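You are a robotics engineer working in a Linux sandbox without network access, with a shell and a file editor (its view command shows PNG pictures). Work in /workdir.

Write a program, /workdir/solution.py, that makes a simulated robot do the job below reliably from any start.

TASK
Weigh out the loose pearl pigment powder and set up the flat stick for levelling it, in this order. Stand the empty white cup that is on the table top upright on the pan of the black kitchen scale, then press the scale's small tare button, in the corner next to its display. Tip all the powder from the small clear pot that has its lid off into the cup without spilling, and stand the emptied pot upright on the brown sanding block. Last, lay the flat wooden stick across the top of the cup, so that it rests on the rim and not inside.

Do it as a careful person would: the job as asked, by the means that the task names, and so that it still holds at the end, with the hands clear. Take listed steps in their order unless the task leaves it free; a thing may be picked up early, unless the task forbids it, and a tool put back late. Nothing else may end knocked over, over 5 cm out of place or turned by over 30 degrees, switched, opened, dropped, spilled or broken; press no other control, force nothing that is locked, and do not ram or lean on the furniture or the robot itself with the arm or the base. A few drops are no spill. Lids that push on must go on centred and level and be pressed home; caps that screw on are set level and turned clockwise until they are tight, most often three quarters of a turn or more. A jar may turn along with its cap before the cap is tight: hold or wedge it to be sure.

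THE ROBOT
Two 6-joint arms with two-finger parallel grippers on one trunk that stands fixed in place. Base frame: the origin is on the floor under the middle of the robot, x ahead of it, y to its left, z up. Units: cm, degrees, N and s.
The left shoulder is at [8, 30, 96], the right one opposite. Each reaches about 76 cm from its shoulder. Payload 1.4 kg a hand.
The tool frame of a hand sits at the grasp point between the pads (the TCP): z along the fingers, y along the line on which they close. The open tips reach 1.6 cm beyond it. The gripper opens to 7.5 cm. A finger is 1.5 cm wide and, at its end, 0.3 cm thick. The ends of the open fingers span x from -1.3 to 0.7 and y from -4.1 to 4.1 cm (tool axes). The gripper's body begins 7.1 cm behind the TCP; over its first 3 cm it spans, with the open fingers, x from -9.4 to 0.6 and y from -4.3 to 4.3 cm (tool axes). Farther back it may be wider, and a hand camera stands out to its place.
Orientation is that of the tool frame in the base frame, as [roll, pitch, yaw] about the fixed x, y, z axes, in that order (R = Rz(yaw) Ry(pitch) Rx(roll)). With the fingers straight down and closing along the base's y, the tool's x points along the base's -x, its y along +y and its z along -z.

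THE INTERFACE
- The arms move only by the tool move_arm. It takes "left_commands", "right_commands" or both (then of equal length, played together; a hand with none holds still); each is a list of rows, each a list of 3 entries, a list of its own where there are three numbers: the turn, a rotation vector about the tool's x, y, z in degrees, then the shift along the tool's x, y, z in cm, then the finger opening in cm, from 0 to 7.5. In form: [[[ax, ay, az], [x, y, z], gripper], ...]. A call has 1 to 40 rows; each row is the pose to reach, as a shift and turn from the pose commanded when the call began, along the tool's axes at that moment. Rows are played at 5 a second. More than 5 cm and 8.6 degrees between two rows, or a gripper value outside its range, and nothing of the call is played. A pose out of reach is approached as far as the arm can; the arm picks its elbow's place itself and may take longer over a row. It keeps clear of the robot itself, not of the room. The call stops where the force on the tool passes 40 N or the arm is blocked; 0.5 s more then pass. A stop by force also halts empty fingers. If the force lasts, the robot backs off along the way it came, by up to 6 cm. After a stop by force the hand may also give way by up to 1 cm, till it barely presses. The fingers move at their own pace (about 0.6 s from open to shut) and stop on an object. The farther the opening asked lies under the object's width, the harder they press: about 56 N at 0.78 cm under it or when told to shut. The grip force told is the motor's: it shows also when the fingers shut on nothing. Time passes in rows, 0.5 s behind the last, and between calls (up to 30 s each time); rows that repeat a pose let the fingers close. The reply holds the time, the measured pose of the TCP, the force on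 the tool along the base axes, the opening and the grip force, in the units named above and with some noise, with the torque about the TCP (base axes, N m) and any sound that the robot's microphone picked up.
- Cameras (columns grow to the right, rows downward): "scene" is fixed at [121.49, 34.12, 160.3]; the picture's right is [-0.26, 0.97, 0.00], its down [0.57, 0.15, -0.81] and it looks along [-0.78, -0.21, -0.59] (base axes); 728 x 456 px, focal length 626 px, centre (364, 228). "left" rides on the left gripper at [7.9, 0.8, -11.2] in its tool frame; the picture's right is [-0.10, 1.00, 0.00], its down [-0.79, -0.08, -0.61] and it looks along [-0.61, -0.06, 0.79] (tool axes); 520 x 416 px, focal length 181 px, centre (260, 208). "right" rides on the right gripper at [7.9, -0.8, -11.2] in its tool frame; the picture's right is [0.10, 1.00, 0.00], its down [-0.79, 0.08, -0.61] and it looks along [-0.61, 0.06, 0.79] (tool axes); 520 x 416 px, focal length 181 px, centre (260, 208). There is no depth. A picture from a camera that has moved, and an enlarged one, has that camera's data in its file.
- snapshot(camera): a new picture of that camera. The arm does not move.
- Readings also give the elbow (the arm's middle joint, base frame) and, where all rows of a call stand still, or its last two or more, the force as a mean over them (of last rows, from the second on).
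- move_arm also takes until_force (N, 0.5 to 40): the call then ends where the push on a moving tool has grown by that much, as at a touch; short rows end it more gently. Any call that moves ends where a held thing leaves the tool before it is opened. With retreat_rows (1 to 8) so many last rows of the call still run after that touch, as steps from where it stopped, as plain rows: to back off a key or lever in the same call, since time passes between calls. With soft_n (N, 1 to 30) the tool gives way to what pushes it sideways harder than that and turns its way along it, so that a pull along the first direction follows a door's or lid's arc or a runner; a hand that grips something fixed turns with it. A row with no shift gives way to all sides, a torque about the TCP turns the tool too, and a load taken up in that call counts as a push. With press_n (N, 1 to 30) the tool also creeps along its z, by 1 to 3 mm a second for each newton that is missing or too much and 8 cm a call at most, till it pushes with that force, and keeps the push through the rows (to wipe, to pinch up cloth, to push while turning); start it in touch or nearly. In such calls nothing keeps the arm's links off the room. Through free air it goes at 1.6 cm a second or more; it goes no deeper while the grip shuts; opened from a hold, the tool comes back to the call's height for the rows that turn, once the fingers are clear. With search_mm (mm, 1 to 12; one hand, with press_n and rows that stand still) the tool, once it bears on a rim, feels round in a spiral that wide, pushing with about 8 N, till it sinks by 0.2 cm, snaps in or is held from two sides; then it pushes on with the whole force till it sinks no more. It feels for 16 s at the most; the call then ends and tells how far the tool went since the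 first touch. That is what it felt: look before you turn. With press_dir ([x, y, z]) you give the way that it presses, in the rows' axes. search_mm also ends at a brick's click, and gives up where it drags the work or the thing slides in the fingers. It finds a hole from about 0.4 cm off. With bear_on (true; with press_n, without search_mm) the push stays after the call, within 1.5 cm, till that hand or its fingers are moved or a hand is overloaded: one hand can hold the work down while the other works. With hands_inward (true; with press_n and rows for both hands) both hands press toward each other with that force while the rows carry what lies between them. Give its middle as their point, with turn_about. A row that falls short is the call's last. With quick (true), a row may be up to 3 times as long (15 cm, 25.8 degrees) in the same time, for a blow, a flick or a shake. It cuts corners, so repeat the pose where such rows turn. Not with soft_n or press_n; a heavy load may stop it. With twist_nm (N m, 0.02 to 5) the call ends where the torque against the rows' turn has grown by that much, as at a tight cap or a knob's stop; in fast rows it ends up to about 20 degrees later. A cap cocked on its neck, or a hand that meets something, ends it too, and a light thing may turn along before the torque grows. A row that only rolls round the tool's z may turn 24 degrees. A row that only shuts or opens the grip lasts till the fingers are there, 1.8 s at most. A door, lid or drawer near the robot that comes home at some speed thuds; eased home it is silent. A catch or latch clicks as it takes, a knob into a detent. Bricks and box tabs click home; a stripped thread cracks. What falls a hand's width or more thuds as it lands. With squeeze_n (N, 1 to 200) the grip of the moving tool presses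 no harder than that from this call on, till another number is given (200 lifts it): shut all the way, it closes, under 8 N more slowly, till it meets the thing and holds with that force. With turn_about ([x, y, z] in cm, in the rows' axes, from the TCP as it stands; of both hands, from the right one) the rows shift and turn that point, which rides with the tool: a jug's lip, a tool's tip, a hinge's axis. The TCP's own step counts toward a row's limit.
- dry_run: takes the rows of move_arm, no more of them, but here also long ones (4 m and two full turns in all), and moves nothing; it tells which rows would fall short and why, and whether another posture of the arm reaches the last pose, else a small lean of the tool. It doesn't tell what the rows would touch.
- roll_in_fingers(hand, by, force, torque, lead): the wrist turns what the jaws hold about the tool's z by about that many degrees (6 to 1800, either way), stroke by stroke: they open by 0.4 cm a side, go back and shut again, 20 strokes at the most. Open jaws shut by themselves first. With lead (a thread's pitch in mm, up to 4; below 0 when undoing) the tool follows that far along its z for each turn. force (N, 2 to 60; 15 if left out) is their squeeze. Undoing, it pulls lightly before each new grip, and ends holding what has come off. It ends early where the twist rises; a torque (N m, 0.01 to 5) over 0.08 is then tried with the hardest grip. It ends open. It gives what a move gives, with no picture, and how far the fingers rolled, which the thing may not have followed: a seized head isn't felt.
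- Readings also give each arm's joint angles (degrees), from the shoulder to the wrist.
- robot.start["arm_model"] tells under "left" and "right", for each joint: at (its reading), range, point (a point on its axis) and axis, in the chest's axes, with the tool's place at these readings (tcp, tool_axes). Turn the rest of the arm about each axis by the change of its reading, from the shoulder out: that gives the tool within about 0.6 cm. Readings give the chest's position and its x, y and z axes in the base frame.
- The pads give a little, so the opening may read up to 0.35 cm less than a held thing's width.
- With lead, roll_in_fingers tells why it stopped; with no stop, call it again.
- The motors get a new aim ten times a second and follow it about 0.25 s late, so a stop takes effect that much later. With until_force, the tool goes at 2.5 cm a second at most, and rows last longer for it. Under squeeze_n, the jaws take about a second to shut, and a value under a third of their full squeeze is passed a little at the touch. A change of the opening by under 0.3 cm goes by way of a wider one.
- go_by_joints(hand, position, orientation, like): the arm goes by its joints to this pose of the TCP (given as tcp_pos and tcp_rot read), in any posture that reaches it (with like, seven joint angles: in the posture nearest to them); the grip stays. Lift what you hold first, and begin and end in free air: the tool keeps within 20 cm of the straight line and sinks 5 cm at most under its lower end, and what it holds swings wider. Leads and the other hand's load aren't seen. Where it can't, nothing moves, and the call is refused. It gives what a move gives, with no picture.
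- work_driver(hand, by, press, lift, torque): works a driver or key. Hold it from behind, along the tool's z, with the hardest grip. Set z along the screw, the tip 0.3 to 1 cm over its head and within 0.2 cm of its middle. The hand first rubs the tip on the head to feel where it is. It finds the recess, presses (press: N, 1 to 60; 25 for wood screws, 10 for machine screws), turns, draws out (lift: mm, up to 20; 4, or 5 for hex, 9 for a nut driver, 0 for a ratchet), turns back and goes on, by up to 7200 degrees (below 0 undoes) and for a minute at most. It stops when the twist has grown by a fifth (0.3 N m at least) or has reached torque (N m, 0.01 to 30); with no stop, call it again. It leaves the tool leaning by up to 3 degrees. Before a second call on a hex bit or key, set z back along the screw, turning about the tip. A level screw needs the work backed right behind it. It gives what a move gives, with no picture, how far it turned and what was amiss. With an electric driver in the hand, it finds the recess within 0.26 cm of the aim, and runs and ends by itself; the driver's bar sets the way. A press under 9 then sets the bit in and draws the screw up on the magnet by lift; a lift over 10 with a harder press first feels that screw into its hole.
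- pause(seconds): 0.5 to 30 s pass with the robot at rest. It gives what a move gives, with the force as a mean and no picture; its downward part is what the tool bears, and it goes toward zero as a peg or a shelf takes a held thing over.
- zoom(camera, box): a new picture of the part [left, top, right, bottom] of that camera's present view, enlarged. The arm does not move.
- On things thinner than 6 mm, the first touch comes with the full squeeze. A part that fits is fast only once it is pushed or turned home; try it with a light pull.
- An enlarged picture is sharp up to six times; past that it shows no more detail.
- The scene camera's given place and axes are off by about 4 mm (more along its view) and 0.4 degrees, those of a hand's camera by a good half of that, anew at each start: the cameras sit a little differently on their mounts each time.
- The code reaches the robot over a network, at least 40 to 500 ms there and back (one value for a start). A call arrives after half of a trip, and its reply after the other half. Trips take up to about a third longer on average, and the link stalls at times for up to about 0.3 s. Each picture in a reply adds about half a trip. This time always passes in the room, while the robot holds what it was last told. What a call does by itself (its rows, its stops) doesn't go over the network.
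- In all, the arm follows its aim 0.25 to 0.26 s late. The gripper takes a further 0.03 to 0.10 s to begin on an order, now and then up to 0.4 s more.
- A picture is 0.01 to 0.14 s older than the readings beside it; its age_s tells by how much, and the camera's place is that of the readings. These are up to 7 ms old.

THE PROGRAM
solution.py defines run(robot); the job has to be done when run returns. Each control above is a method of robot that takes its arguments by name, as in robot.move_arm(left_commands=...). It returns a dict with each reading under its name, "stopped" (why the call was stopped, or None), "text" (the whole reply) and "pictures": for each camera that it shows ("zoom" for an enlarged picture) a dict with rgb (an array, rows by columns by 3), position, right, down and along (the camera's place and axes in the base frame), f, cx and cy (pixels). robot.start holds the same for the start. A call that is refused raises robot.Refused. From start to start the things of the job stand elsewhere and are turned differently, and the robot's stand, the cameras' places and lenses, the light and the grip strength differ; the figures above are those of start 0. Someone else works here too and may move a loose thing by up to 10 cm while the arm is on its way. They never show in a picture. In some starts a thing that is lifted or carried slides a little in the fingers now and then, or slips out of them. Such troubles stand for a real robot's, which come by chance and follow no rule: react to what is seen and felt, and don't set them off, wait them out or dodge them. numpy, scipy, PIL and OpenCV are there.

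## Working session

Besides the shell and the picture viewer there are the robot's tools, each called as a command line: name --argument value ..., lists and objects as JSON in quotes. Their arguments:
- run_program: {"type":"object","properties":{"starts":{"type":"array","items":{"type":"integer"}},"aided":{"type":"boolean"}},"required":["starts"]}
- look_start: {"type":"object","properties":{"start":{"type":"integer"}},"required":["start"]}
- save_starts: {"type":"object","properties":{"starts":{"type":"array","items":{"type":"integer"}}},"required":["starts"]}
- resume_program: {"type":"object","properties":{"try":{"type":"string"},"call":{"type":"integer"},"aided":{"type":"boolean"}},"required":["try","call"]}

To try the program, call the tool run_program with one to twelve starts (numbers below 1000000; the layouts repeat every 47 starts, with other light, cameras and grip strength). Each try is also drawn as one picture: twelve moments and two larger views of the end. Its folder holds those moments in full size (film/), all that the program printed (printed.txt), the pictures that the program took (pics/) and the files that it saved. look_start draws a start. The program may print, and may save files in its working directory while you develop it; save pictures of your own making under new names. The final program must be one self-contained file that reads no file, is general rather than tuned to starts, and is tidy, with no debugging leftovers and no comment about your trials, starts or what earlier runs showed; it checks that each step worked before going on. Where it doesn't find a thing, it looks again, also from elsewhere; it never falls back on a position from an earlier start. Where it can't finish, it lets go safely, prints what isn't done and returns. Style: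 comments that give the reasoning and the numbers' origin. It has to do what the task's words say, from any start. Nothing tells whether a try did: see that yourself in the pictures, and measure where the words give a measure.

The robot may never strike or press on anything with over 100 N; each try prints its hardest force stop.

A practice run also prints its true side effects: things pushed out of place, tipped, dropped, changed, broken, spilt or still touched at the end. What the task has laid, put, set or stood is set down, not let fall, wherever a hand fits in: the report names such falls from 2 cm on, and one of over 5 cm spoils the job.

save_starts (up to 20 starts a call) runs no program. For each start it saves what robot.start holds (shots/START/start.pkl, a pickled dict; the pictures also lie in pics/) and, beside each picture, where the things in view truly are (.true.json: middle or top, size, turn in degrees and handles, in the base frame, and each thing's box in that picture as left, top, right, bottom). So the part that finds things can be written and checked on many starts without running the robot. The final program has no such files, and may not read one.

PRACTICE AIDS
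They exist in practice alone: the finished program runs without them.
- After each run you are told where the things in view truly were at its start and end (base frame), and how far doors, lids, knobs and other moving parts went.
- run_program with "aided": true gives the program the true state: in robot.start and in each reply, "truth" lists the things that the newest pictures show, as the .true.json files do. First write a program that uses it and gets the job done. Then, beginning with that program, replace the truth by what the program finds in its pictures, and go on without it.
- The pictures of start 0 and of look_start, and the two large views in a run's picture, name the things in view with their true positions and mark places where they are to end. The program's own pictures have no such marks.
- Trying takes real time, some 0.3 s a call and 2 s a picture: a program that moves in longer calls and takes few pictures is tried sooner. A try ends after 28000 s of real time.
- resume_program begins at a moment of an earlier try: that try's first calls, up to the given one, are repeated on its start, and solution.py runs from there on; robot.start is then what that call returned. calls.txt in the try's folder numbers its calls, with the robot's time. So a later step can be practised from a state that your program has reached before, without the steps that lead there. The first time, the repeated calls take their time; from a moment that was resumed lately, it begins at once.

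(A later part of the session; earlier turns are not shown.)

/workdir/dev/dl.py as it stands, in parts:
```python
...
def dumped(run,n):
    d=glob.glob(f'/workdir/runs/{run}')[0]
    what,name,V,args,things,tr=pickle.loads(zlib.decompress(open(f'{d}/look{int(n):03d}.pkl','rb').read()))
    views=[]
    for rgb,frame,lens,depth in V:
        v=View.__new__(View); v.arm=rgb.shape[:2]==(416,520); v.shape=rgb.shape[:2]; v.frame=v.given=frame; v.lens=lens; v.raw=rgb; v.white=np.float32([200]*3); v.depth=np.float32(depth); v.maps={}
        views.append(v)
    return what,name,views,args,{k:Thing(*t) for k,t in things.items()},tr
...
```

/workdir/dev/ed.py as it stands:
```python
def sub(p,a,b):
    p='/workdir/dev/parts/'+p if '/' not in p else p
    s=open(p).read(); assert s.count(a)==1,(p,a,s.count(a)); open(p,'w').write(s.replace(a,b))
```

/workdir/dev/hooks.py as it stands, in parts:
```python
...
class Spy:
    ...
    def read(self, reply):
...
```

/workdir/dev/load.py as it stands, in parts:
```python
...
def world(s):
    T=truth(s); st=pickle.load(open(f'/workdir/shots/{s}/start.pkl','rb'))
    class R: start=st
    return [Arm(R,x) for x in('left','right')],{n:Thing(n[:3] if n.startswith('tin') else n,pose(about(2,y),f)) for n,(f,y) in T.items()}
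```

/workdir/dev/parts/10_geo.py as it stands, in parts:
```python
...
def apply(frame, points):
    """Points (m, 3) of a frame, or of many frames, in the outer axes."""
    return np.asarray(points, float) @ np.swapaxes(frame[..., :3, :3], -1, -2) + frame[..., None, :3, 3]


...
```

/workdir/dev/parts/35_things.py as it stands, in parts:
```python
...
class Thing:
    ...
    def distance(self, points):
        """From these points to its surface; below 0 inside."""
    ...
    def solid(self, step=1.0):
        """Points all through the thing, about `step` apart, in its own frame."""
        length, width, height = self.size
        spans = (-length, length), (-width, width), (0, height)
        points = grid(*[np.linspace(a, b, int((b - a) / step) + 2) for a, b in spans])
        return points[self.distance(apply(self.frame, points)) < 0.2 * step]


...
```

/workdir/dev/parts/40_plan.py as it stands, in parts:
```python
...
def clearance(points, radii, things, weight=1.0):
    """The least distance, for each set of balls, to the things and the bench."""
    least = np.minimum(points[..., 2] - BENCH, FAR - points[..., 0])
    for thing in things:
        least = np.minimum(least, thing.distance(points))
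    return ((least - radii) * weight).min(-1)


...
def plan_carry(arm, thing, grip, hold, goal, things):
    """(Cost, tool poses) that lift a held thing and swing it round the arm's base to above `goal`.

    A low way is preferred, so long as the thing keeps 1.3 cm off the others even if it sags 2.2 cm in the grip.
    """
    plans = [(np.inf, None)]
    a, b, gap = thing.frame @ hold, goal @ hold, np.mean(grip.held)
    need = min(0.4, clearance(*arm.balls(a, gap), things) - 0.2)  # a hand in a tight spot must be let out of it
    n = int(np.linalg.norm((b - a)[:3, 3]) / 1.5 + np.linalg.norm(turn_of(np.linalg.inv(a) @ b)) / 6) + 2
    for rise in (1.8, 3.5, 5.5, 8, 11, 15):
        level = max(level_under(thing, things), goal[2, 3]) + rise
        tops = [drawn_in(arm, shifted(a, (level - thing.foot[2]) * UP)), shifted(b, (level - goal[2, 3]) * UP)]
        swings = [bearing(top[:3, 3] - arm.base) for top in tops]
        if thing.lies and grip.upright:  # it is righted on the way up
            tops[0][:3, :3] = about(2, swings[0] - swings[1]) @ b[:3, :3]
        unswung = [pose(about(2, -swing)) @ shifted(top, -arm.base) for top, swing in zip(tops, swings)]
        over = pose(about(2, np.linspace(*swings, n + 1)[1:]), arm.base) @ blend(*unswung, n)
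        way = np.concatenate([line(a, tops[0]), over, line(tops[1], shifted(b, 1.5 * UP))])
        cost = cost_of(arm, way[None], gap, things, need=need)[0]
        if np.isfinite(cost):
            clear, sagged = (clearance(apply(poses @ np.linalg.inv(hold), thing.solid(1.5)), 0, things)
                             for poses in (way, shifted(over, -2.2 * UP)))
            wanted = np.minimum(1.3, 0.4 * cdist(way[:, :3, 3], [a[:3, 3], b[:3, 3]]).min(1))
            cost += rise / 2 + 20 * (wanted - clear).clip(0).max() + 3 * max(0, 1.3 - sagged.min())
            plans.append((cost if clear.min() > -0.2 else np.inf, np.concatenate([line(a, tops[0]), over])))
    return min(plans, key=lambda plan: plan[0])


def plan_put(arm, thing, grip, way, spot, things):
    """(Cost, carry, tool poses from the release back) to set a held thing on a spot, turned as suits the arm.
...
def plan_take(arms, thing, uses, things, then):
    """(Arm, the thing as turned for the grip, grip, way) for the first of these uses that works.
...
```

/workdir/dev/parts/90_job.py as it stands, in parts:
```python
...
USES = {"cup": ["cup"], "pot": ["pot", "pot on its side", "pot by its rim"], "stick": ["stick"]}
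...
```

```bash
cd /workdir; for d in runs/065_*; do echo == $d; sed -n '/DROPPED/,$p' $d/log.txt | grep -E "seek|^plan|HINDER|LOST|gap" | cut -c1-200 | head -8; done; grep -v "^cal\|route" runs/065_start10/log.txt | tail -32 | head -22| cut -c1-170; python3 dev/dl.py 065_start10:$(ls runs/065_start10/look*.pkl | tail -1 | grep -o '[0-9]*\.pkl' | cut -d. -f1) 065_start4:$(ls runs/065_start4/look*.pkl | tail -1 | grep -o '[0-9]*\.pkl' | cut -d. -f1)
```

```text
== runs/065_start10
== runs/065_start12
LOST pot None 7.49
seek pot [(array([55.5 , 11.33, 91.8 ]), -0.12, np.False_), (array([55.73, 12.31, 94.6 ]), 0.2, np.True_)]
seek pot [(array([43.99, -9.2 , 90.  ]), -0.11, np.False_), (array([45.15, -3.08, 92.8 ]), 0.08, np.True_)]
== runs/065_start15
LOST pot None 7.5
seek pot [(array([64.02, -4.02, 90.  ]), -0.03, np.False_), (array([48.47, -4.63, 92.8 ]), 0.54, np.True_)]
plan 27.930185744519704 right of 1
gap 0.59
== runs/065_start3
LOST pot None 7.48
seek pot [(array([ 53.34, -13.35,  90.  ]), 0.45, np.False_), (array([ 52.46, -10.91,  92.8 ]), 0.43, np.True_)]
plan 16.90172352203519 right of 8
gap 5.28
== runs/065_start4
LOST pot None 7.49
seek pot [(array([ 54.51, -19.65,  90.  ]), 0.5, np.False_), (array([64.05, -0.71, 94.6 ]), 0.22, np.True_)]
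== runs/065_start7
LOST pot None 7.51
seek pot [(array([ 53.94, -22.44,  90.  ]), 0.42, np.False_), (array([ 55.62, -23.47,  92.8 ]), 0.31, np.True_)]
plan 21.947349144164697 right of 6
gap 5.23
far pot [ 60.09 -16.39 101.8 ] 0.26 near 0.26
look pot [ 60.1  -16.39 101.8 ] 0.26 outline 0.4 rise 0.0
     #33 call 122 t=353 True err [0.5  0.11 0.  ]
  settle [0.15 0.07 0.13] [ 0.32 -0.46 -0.16] [15.2  28.62 66.74 34.72 94.75  3.99] [4.1, 0.7, 3.7]
  settle [-0.08 -0.05 -0.47] [-0.01  0.53 -0.07] [14.98 28.67 67.43 34.94 94.19  3.99] [-2.0, -0.8, -0.9]
  settle [-0.04 -0.08 -0.39] [-0.01  0.33 -0.07] [14.94 28.58 67.5  34.76 94.17  3.95] [-3.0, -0.2, -2.3]
  settled [0.15 0.07 0.01]
far pot [ 60.69 -16.15 101.8 ] 0.27 near 0.26
look pot [ 60.26 -16.21 101.8 ] 0.26 outline 0.4 rise 0.0
     #34 call 129 t=364 True err [0.66 0.29 0.  ]
  settled [-0.02 -0.11  0.01]
gap 5.29
in hand pot [ 59.89 -16.3  101.84] [-0.46 -0.06 -3.29] [ 0.5   0.89 -0.02] 0.36
     #35 call 133 t=372 err [0.4  0.18 0.04] expected err [0.75 0.32 3.33]
Traceback (most recent call last):
  File "solution.py", line 2023, in run
    _run(Spy(robot))
    ~~~~^^^^^^^^^^^^
  File "solution.py", line 1955, in run
    step()
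    ~~~~^^
  File "solution.py", line 2033, in pp
```

View /workdir/dev/m0.png

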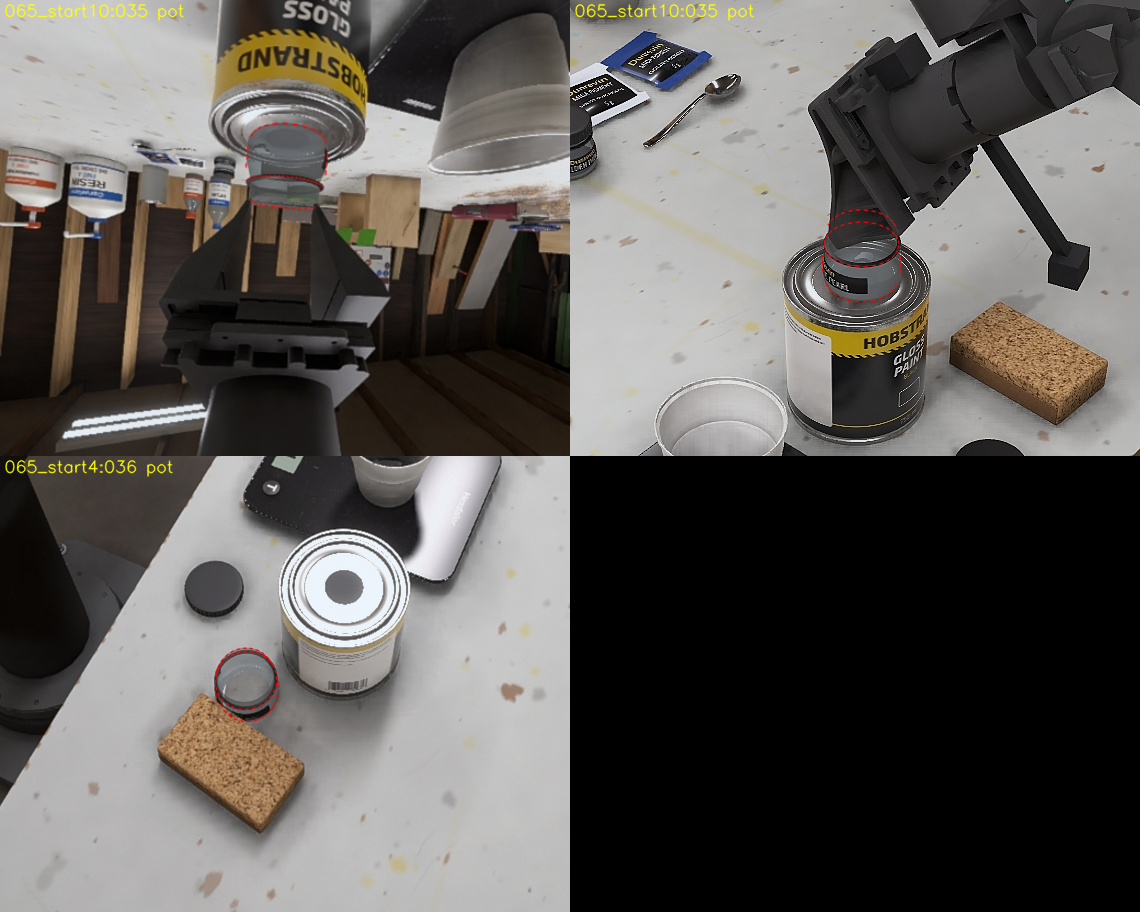

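```bash
cd /workdir; cat > dev/t73.py <<'E'
__name__='x'
exec(open('/workdir/dev/dl.py').read())
exec(open('/workdir/dev/parts/90_job.py').read())
what,name,views,args,W,tr=dumped('065_start4',36); arms,_=world(4)
t=W['pot']; others=[x for n,x in W.items() if n!='pot']
print({n:round(float(x.distance(apply(t.frame,t.solid(1.5))).min()),2) for n,x in W.items()})
def then(arm,thing,grip,way):
    c=plan_put(arm,thing,grip,way,W['block'].top,others)[0]; print('   ',arm.side,grip.opening,np.round((thing.frame@way[0])[:3,2],2),c); return c
try: plan_take(arms,t,USES['pot'],others,then)
except Trouble as e: print(e)
E
python3 dev/t73.py
```

```text
{'tin 1': 2.02, 'tin 2': 41.44, 'cup': 18.65, 'scale': 13.43, 'stick': 37.74, 'block': -1.11, 'lid': 5.96, 'pot': -1.47}
    left 2.0 [ 0.43 -0.75 -0.5 ] inf
    right 2.0 [ 0.34  0.   -0.94] inf
    right 2.0 [ 0.42  0.   -0.91] inf
    right 2.0 [ 0.49  0.09 -0.87] inf
    right 2.0 [ 0.29  0.5  -0.82] inf
    right 2.0 [ 0.32  0.56 -0.77] inf
    right 2.0 [ 0.35  0.61 -0.71] inf
    right 2.0 [ 0.26  0.72 -0.64] inf
    right 2.0 [ 0.28  0.77 -0.57] inf
    right 2.0 [ 0.43  0.75 -0.5 ] inf
    right 2.0 [ 0.38  0.32 -0.87] inf
    right 2.0 [ 0.1   0.56 -0.82] inf
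    right 2.0 [ 0.49  0.41 -0.77] inf
    right 2.0 [ 0.61  0.35 -0.71] inf
    right 2.0 [ 0.72  0.26 -0.64] inf
    right 2.0 [ 0.81  0.14 -0.57] inf
    right 2.0 [ 0.85  0.15 -0.5 ] inf
no arm can both take the pot and bring it where it is to go
```

```bash
cd /workdir; python3 - <<'E'
import sys
sys.path.insert(0,'/workdir/dev')
from ed import sub
sub('40_plan.py','''    n = int(np.linalg.norm((b - a)[:3, 3]) / 1.5''','''    overlap = min(0, clearance(apply(thing.frame, thing.solid(1.5)), 0, things)) - 0.2  # and so must the thing
    n = int(np.linalg.norm((b - a)[:3, 3]) / 1.5''')
sub('40_plan.py','''cost if clear.min() > -0.2 else np.inf''','''cost if clear.min() > overlap else np.inf''')
E
python3 dev/t73.py | tail -8; sh dev/final.sh; grep -n "note(\|traceback\|pickle" solution.py; cp solution.py dev/solution_clean_v11.py; python3 -c "
import solution; print('ok')"
```

```text
    right 2.0 [ 0.43  0.75 -0.5 ] 39.46428571428567
    right 2.0 [ 0.38  0.32 -0.87] 31.242279908781157
    right 2.0 [ 0.1   0.56 -0.82] 43.204057989688025
    right 2.0 [ 0.49  0.41 -0.77] 28.321428571428832
    right 2.0 [ 0.61  0.35 -0.71] 28.321428571428505
    right 2.0 [ 0.72  0.26 -0.64] 29.986195833059295
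    right 2.0 [ 0.81  0.14 -0.57] 35.18330165830716
    right 2.0 [ 0.85  0.15 -0.5 ] 35.183301658307116
1938 solution.py
ok
```

run_program --starts '[195,199,200,201,202,203,204,205]'

```text
start 195: the program ran to its end; ended at 435 s after 168 calls; force stops 0; side effects: none; picture: runs/066_start195/film.png
truly, at the start (base frame, cm): mixing cup middle [67.8, 21.2, 94.7], turned 80.0 degrees; kitchen scale pan top [52.8, 3.1, 91.8], turned -90.0 degrees; kitchen scale tare button middle [42.4, -2.4, 91.9], slid to -0.0 (shut 0.0, open 0.2); pearl pigment pot middle [53.4, -13.5, 104.0], turned -21.0 degrees; sanding block middle [50.7, -31.5, 91.5], turned 148.0 degrees; stir stick middle [48.0, 28.1, 101.9], turned -105.0 degrees; gloss paint tin middle [48.0, 28.1, 95.9], turned -90.0 degrees; lid middle [42.0, -13.9, 90.5], turned -90.0 degrees; gloss paint tin middle [55.0, -13.9, 95.9], turned -90.0 degrees; kitchen scale middle [51.0, 3.1, 90.9], turned -90.0 degrees; mixing drawer middle [56.5, -41.8, 76.5], slid to 0.0 (shut 0.0, open 38.0); glove drawer middle [56.4, 9.5, 76.5], slid to 0.0 (shut 0.0, open 38.0)
truly, at the end (base frame, cm): mixing cup middle [52.7, 2.9, 96.5], turned 76.0 degrees; kitchen scale pan top [52.8, 3.1, 91.8], turned -90.0 degrees; kitchen scale tare button middle [42.4, -2.4, 91.9], slid to -0.0 (shut 0.0, open 0.2); pearl pigment pot middle [50.8, -31.6, 95.2], turned -62.0 degrees; sanding block middle [50.7, -31.5, 91.5], turned 148.0 degrees; stir stick middle [52.8, 2.6, 101.4], turned -105.0 degrees
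truly, parts that move: kitchen scale tare button slides from 0 (shut) to 2 (open) mm: -0 at the start, -0 to 1.9 on the way, -0 at the end; mixing drawer slides from 0 (shut) to 380 (open) mm: 0 at the start, 0 to 0 on the way, 0 at the end; glove drawer slides from 0 (shut) to 380 (open) mm: 0 at the start, 0 to 0 on the way, 0 at the end; heat gun fan turns from 0 (shut) to 360 (open) degrees: 0 at the start, 0 to 0 on the way, 0 at the end
Done: the powder is in the tared cup, the pot is on the block and the stick lies across the rim.

start 199: the program ran to its end; ended at 405 s after 163 calls; force stops 0; side effects: none; picture: runs/066_start199/film.png
truly, at the start (base frame, cm): mixing cup middle [61.0, 39.1, 94.7], turned -90.0 degrees; kitchen scale pan top [52.8, 23.1, 91.8], turned -90.0 degrees; kitchen scale tare button middle [42.4, 17.6, 91.9], slid to -0.0 (shut 0.0, open 0.2); pearl pigment pot middle [54.3, 4.7, 104.0], turned 92.0 degrees; sanding block middle [43.6, -8.6, 91.5], turned -105.0 degrees; stir stick middle [48.0, 48.1, 101.9], turned -105.0 degrees; kitchen scale middle [51.0, 23.1, 90.9], turned -90.0 degrees; gloss paint tin middle [48.0, 48.1, 95.9], turned -90.0 degrees; lid middle [42.0, 6.1, 90.5], turned -90.0 degrees; gloss paint tin middle [55.0, 6.1, 95.9], turned -90.0 degrees; mixing drawer middle [56.5, -51.8, 76.5], slid to 0.0 (shut 0.0, open 38.0); glove drawer middle [56.4, -0.5, 76.5], slid to 0.0 (shut 0.0, open 38.0); clamp drawer middle [56.5, 60.2, 76.5], slid to 0.0 (shut 0.0, open 38.0)
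truly, at the end (base frame, cm): mixing cup middle [52.7, 22.9, 96.5], turned -98.0 degrees; kitchen scale pan top [52.8, 23.1, 91.8], turned -90.0 degrees; kitchen scale tare button middle [42.4, 17.6, 91.9], slid to -0.0 (shut 0.0, open 0.2); pearl pigment pot middle [43.8, -8.8, 95.2], turned 72.0 degrees; sanding block middle [43.6, -8.6, 91.5], turned -105.0 degrees; stir stick middle [53.0, 22.7, 101.4], turned -106.0 degrees; gloss paint tin middle [48.0, 48.1, 95.9], turned -90.0 degrees
truly, parts that move: kitchen scale tare button slides from 0 (shut) to 2 (open) mm: -0 at the start, -0 to 2 on the way, -0 at the end; mixing drawer slides from 0 (shut) to 380 (open) mm: 0 at the start, 0 to 0 on the way, 0 at the end; glove drawer slides from 0 (shut) to 380 (open) mm: 0 at the start, 0 to 0 on the way, 0 at the end; clamp drawer slides from 0 (shut) to 380 (open) mm: 0 at the start, 0 to 0 on the way, 0 at the end; cam clamp lever turns from 0 (shut) to 90 (open) degrees: 0 at the start, 0 to 0 on the way, 0 at the end
Done: the powder is in the tared cup, the pot is on the block and the stick lies across the rim.

start 200: the program ran to its end; ended at 386 s after 167 calls; force stops 0; side effects: none; picture: runs/066_start200/film.png
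truly, at the start (base frame, cm): mixing cup middle [61.0, 34.0, 94.7], turned -90.0 degrees; kitchen scale pan top [52.8, 18.0, 91.8], turned -90.0 degrees; kitchen scale tare button middle [42.4, 12.5, 91.9], slid to -0.0 (shut 0.0, open 0.2); pearl pigment pot middle [54.0, 2.1, 104.0], turned 55.0 degrees; sanding block middle [52.5, -15.0, 91.5], turned 118.0 degrees; stir stick middle [48.0, 43.0, 101.9], turned -105.0 degrees; gloss paint tin middle [48.0, 43.0, 95.9], turned -90.0 degrees; kitchen scale middle [51.0, 18.0, 90.9], turned -90.0 degrees; lid middle [42.0, 1.0, 90.5], turned -90.0 degrees; glove drawer middle [56.4, -5.5, 76.5], slid to 0.0 (shut 0.0, open 38.0); clamp drawer middle [56.5, 55.2, 76.5], slid to 0.0 (shut 0.0, open 38.0); gloss paint tin middle [55.0, 1.0, 95.9], turned -90.0 degrees; mixing drawer middle [56.5, -56.8, 76.5], slid to 0.0 (shut 0.0, open 38.0)
truly, at the end (base frame, cm): mixing cup middle [52.8, 18.0, 96.5], turned -79.0 degrees; kitchen scale pan top [52.8, 18.0, 91.8], turned -90.0 degrees; kitchen scale tare button middle [42.4, 12.5, 91.9], slid to -0.0 (shut 0.0, open 0.2); pearl pigment pot middle [52.5, -14.9, 95.2], turned 81.0 degrees; sanding block middle [52.5, -15.0, 91.5], turned 118.0 degrees; stir stick middle [53.0, 17.8, 101.4], turned -104.0 degrees; gloss paint tin middle [48.0, 43.0, 95.9], turned -90.0 degrees
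truly, parts that move: kitchen scale tare button slides from 0 (shut) to 2 (open) mm: -0 at the start, -0 to 2 on the way, -0 at the end; glove drawer slides from 0 (shut) to 380 (open) mm: 0 at the start, 0 to 0 on the way, 0 at the end; clamp drawer slides from 0 (shut) to 380 (open) mm: 0 at the start, 0 to 0 on the way, 0 at the end; mixing drawer slides from 0 (shut) to 380 (open) mm: 0 at the start, 0 to 0 on the way, 0 at the end
Done: the powder is in the tared cup, the pot is on the block and the stick lies across the rim.

start 201: the program ran to its end; ended at 394 s after 168 calls; force stops 0; side effects: none; picture: runs/066_start201/film.png
truly, at the start (base frame, cm): mixing cup middle [71.9, 28.5, 94.7], turned -169.0 degrees; kitchen scale pan top [52.8, 14.5, 91.8], turned -90.0 degrees; kitchen scale tare button middle [42.4, 9.0, 91.9], slid to -0.0 (shut 0.0, open 0.2); pearl pigment pot middle [53.9, -2.7, 104.0], turned -154.0 degrees; sanding block middle [41.0, -21.4, 91.5], turned -11.0 degrees; stir stick middle [48.0, 39.5, 101.9], turned -105.0 degrees; kitchen scale middle [51.0, 14.5, 90.9], turned -90.0 degrees; gloss paint tin middle [48.0, 39.5, 95.9], turned -90.0 degrees; lid middle [42.0, -2.5, 90.5], turned -90.0 degrees; mixing drawer middle [56.5, -51.8, 76.5], slid to 0.0 (shut 0.0, open 38.0); gloss paint tin middle [55.0, -2.5, 95.9], turned -90.0 degrees; glove drawer middle [56.4, -0.5, 76.5], slid to 0.0 (shut 0.0, open 38.0)
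truly, at the end (base frame, cm): mixing cup middle [52.9, 14.4, 96.5], turned -167.0 degrees; kitchen scale pan top [52.8, 14.5, 91.8], turned -90.0 degrees; kitchen scale tare button middle [42.4, 9.0, 91.9], slid to -0.0 (shut 0.0, open 0.2); pearl pigment pot middle [41.3, -21.4, 95.2], turned -173.0 degrees; sanding block middle [41.0, -21.4, 91.5], turned -11.0 degrees; stir stick middle [53.0, 14.2, 101.4], turned -115.0 degrees; gloss paint tin middle [48.0, 39.5, 95.9], turned -90.0 degrees
truly, parts that move: kitchen scale tare button slides from 0 (shut) to 2 (open) mm: -0 at the start, -0 to 1.8 on the way, -0 at the end; mixing drawer slides from 0 (shut) to 380 (open) mm: 0 at the start, 0 to 0 on the way, 0 at the end; glove drawer slides from 0 (shut) to 380 (open) mm: 0 at the start, 0 to 0 on the way, 0 at the end
Done: the powder is in the tared cup, the pot is on the block and the stick lies across the rim.

start 202: the program ran to its end; ended at 417 s after 166 calls; force stops 0; side effects: none; picture: runs/066_start202/film.png
truly, at the start (base frame, cm): mixing cup middle [68.0, 18.0, 94.7], turned 170.0 degrees; kitchen scale pan top [52.8, 1.1, 91.8], turned -90.0 degrees; kitchen scale tare button middle [42.4, -4.4, 91.9], slid to -0.0 (shut 0.0, open 0.2); pearl pigment pot middle [56.1, -14.5, 104.0], turned 88.0 degrees; sanding block middle [40.7, -25.5, 91.5], turned 14.0 degrees; stir stick middle [48.0, 26.1, 101.9], turned -105.0 degrees; gloss paint tin middle [48.0, 26.1, 95.9], turned -90.0 degrees; lid middle [42.0, -15.9, 90.5], turned -90.0 degrees; clamp drawer middle [56.5, 50.2, 76.5], slid to 0.0 (shut 0.0, open 38.0); gloss paint tin middle [55.0, -15.9, 95.9], turned -90.0 degrees; mixing drawer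 middle [56.5, -61.8, 76.5], slid to 0.0 (shut 0.0, open 38.0); glove drawer middle [56.4, -10.5, 76.5], slid to 0.0 (shut 0.0, open 38.0); kitchen scale middle [51.0, 1.1, 90.9], turned -90.0 degrees
truly, at the end (base frame, cm): mixing cup middle [52.5, 0.9, 96.5], turned 163.0 degrees; kitchen scale pan top [52.8, 1.1, 91.8], turned -90.0 degrees; kitchen scale tare button middle [42.4, -4.4, 91.9], slid to -0.0 (shut 0.0, open 0.2); pearl pigment pot middle [40.9, -25.4, 95.2], turned 81.0 degrees; sanding block middle [40.7, -25.5, 91.5], turned 14.0 degrees; stir stick middle [52.5, 0.6, 101.4], turned -105.0 degrees
truly, parts that move: kitchen scale tare button slides from 0 (shut) to 2 (open) mm: -0 at the start, -0 to 1.3 on the way, -0 at the end; clamp drawer slides from 0 (shut) to 380 (open) mm: 0 at the start, 0 to 0 on the way, 0 at the end; mixing drawer slides from 0 (shut) to 380 (open) mm: 0 at the start, 0 to 0 on the way, 0 at the end; glove drawer slides from 0 (shut) to 380 (open) mm: 0 at the start, 0 to 0 on the way, 0 at the end
Done: the powder is in the tared cup, the pot is on the block and the stick lies across the rim.

start 203: the program ran to its end; ended at 405 s after 177 calls; force stops 0; side effects: none; picture: runs/066_start203/film.png
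truly, at the start (base frame, cm): mixing cup middle [61.0, 35.8, 94.7], turned -90.0 degrees; kitchen scale pan top [52.8, 19.8, 91.8], turned -90.0 degrees; kitchen scale tare button middle [42.4, 14.3, 91.9], slid to -0.0 (shut 0.0, open 0.2); pearl pigment pot middle [55.8, 1.8, 104.0], turned 98.0 degrees; sanding block middle [62.4, -13.1, 91.5], turned 71.0 degrees; stir stick middle [48.0, 44.8, 101.9], turned -105.0 degrees; kitchen scale middle [51.0, 19.8, 90.9], turned -90.0 degrees; gloss paint tin middle [48.0, 44.8, 95.9], turned -90.0 degrees; lid middle [42.0, 2.8, 90.5], turned -90.0 degrees; mixing drawer middle [56.5, -51.8, 76.5], slid to 0.0 (shut 0.0, open 38.0); gloss paint tin middle [55.0, 2.8, 95.9], turned -90.0 degrees; glove drawer middle [56.4, -0.5, 76.5], slid to 0.0 (shut 0.0, open 38.0); clamp drawer middle [56.5, 60.2, 76.5], slid to 0.0 (shut 0.0, open 38.0)
truly, at the end (base frame, cm): mixing cup middle [52.8, 19.8, 96.5], turned -99.0 degrees; kitchen scale pan top [52.8, 19.8, 91.8], turned -90.0 degrees; kitchen scale tare button middle [42.4, 14.3, 91.9], slid to -0.0 (shut 0.0, open 0.2); pearl pigment pot middle [62.6, -13.2, 95.2], turned 132.0 degrees; sanding block middle [62.4, -13.1, 91.5], turned 71.0 degrees; stir stick middle [52.8, 19.8, 101.4], turned -104.0 degrees; gloss paint tin middle [48.0, 44.8, 95.9], turned -90.0 degrees
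truly, parts that move: kitchen scale tare button slides from 0 (shut) to 2 (open) mm: -0 at the start, -0 to 1.1 on the way, -0 at the end; mixing drawer slides from 0 (shut) to 380 (open) mm: 0 at the start, 0 to 0 on the way, 0 at the end; glove drawer slides from 0 (shut) to 380 (open) mm: 0 at the start, 0 to 0 on the way, 0 at the end; clamp drawer slides from 0 (shut) to 380 (open) mm: 0 at the start, 0 to 0 on the way, 0 at the end
Done: the powder is in the tared cup, the pot is on the block and the stick lies across the rim.

start 204: the program ran to its end; ended at 389 s after 168 calls; force stops 0; side effects: none; picture: runs/066_start204/film.png
truly, at the start (base frame, cm): mixing cup middle [64.4, 2.4, 94.7], turned 171.0 degrees; kitchen scale pan top [47.8, -4.2, 91.8], turned -90.0 degrees; kitchen scale tare button middle [37.4, -9.7, 91.9], slid to -0.0 (shut 0.0, open 0.2); pearl pigment pot middle [51.1, -22.0, 104.0], turned -132.0 degrees; sanding block middle [55.7, -34.1, 91.5], turned -47.0 degrees; stir stick middle [43.0, 20.8, 101.9], turned -105.0 degrees; gloss paint tin middle [43.0, 20.8, 95.9], turned -90.0 degrees; lid middle [37.0, -21.2, 90.5], turned -90.0 degrees; gloss paint tin middle [50.0, -21.2, 95.9], turned -90.0 degrees; kitchen scale middle [46.0, -4.2, 90.9], turned -90.0 degrees; mixing drawer middle [51.5, -56.8, 76.5], slid to 0.0 (shut 0.0, open 38.0); clamp drawer middle [51.5, 55.2, 76.5], slid to 0.0 (shut 0.0, open 38.0)
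truly, at the end (base frame, cm): mixing cup middle [47.9, -4.4, 96.5], turned 163.0 degrees; kitchen scale pan top [47.8, -4.2, 91.8], turned -90.0 degrees; kitchen scale tare button middle [37.4, -9.7, 91.9], slid to -0.0 (shut 0.0, open 0.2); pearl pigment pot middle [55.9, -34.1, 95.2], turned -110.0 degrees; sanding block middle [55.7, -34.1, 91.5], turned -47.0 degrees; stir stick middle [48.0, -4.9, 101.4], turned -105.0 degrees
truly, parts that move: kitchen scale tare button slides from 0 (shut) to 2 (open) mm: -0 at the start, -0 to 1.5 on the way, -0 at the end; mixing drawer slides from 0 (shut) to 380 (open) mm: 0 at the start, 0 to 0 on the way, 0 at the end; clamp drawer slides from 0 (shut) to 380 (open) mm: 0 at the start, 0 to 0 on the way, 0 at the end; glove drawer slides from 0 (shut) to 380 (open) mm: 0 at the start, 0 to 0 on the way, 0 at the end
Done: the powder is in the tared cup, the pot is on the block and the stick lies across the rim.

start 205: the program ran to its end; ended at 427 s after 168 calls; force stops 0; side effects: none; picture: runs/066_start205/film.png
truly, at the start (base frame, cm): mixing cup middle [61.0, 28.3, 94.7], turned -90.0 degrees; kitchen scale pan top [52.8, 12.3, 91.8], turned -90.0 degrees; kitchen scale tare button middle [42.4, 6.8, 91.9], slid to -0.0 (shut 0.0, open 0.2); pearl pigment pot middle [57.4, -5.1, 104.0], turned -85.0 degrees; sanding block middle [54.9, -20.3, 91.5], turned 111.0 degrees; stir stick middle [48.0, 37.3, 101.9], turned -105.0 degrees; gloss paint tin middle [48.0, 37.3, 95.9], turned -90.0 degrees; kitchen scale middle [51.0, 12.3, 90.9], turned -90.0 degrees; lid middle [42.0, -4.7, 90.5], turned -90.0 degrees; gloss paint tin middle [55.0, -4.7, 95.9], turned -90.0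 degrees; glove drawer middle [56.4, -5.5, 76.5], slid to 0.0 (shut 0.0, open 38.0); mixing drawer middle [56.5, -56.8, 76.5], slid to 0.0 (shut 0.0, open 38.0); clamp drawer middle [56.5, 55.2, 76.5], slid to 0.0 (shut 0.0, open 38.0)
truly, at the end (base frame, cm): mixing cup middle [52.4, 12.2, 96.5], turned -89.0 degrees; kitchen scale pan top [52.8, 12.3, 91.8], turned -90.0 degrees; kitchen scale tare button middle [42.4, 6.8, 91.9], slid to -0.0 (shut 0.0, open 0.2); pearl pigment pot middle [55.0, -20.4, 95.2], turned -95.0 degrees; sanding block middle [54.9, -20.3, 91.5], turned 111.0 degrees; stir stick middle [52.3, 12.2, 101.4], turned -114.0 degrees; gloss paint tin middle [48.0, 37.3, 95.9], turned -90.0 degrees
truly, parts that move: kitchen scale tare button slides from 0 (shut) to 2 (open) mm: -0 at the start, -0 to 2 on the way, -0 at the end; glove drawer slides from 0 (shut) to 380 (open) mm: 0 at the start, 0 to 0 on the way, 0 at the end; mixing drawer slides from 0 (shut) to 380 (open) mm: 0 at the start, 0 to 0 on the way, 0 at the end; clamp drawer slides from 0 (shut) to 380 (open) mm: 0 at the start, 0 to 0 on the way, 0 at the end
Done: the powder is in the tared cup, the pot is on the block and the stick lies across the rim.
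```

```bash
cd /workdir && cmp solution.py dev/solution_clean_v11.py && echo same && wc -l solution.py && ls runs | tail -12
```

```text
same
1938 solution.py
065_start15
065_start3
065_start4
065_start7
066_start195
066_start199
066_start200
066_start201
066_start202
066_start203
066_start204
066_start205
```

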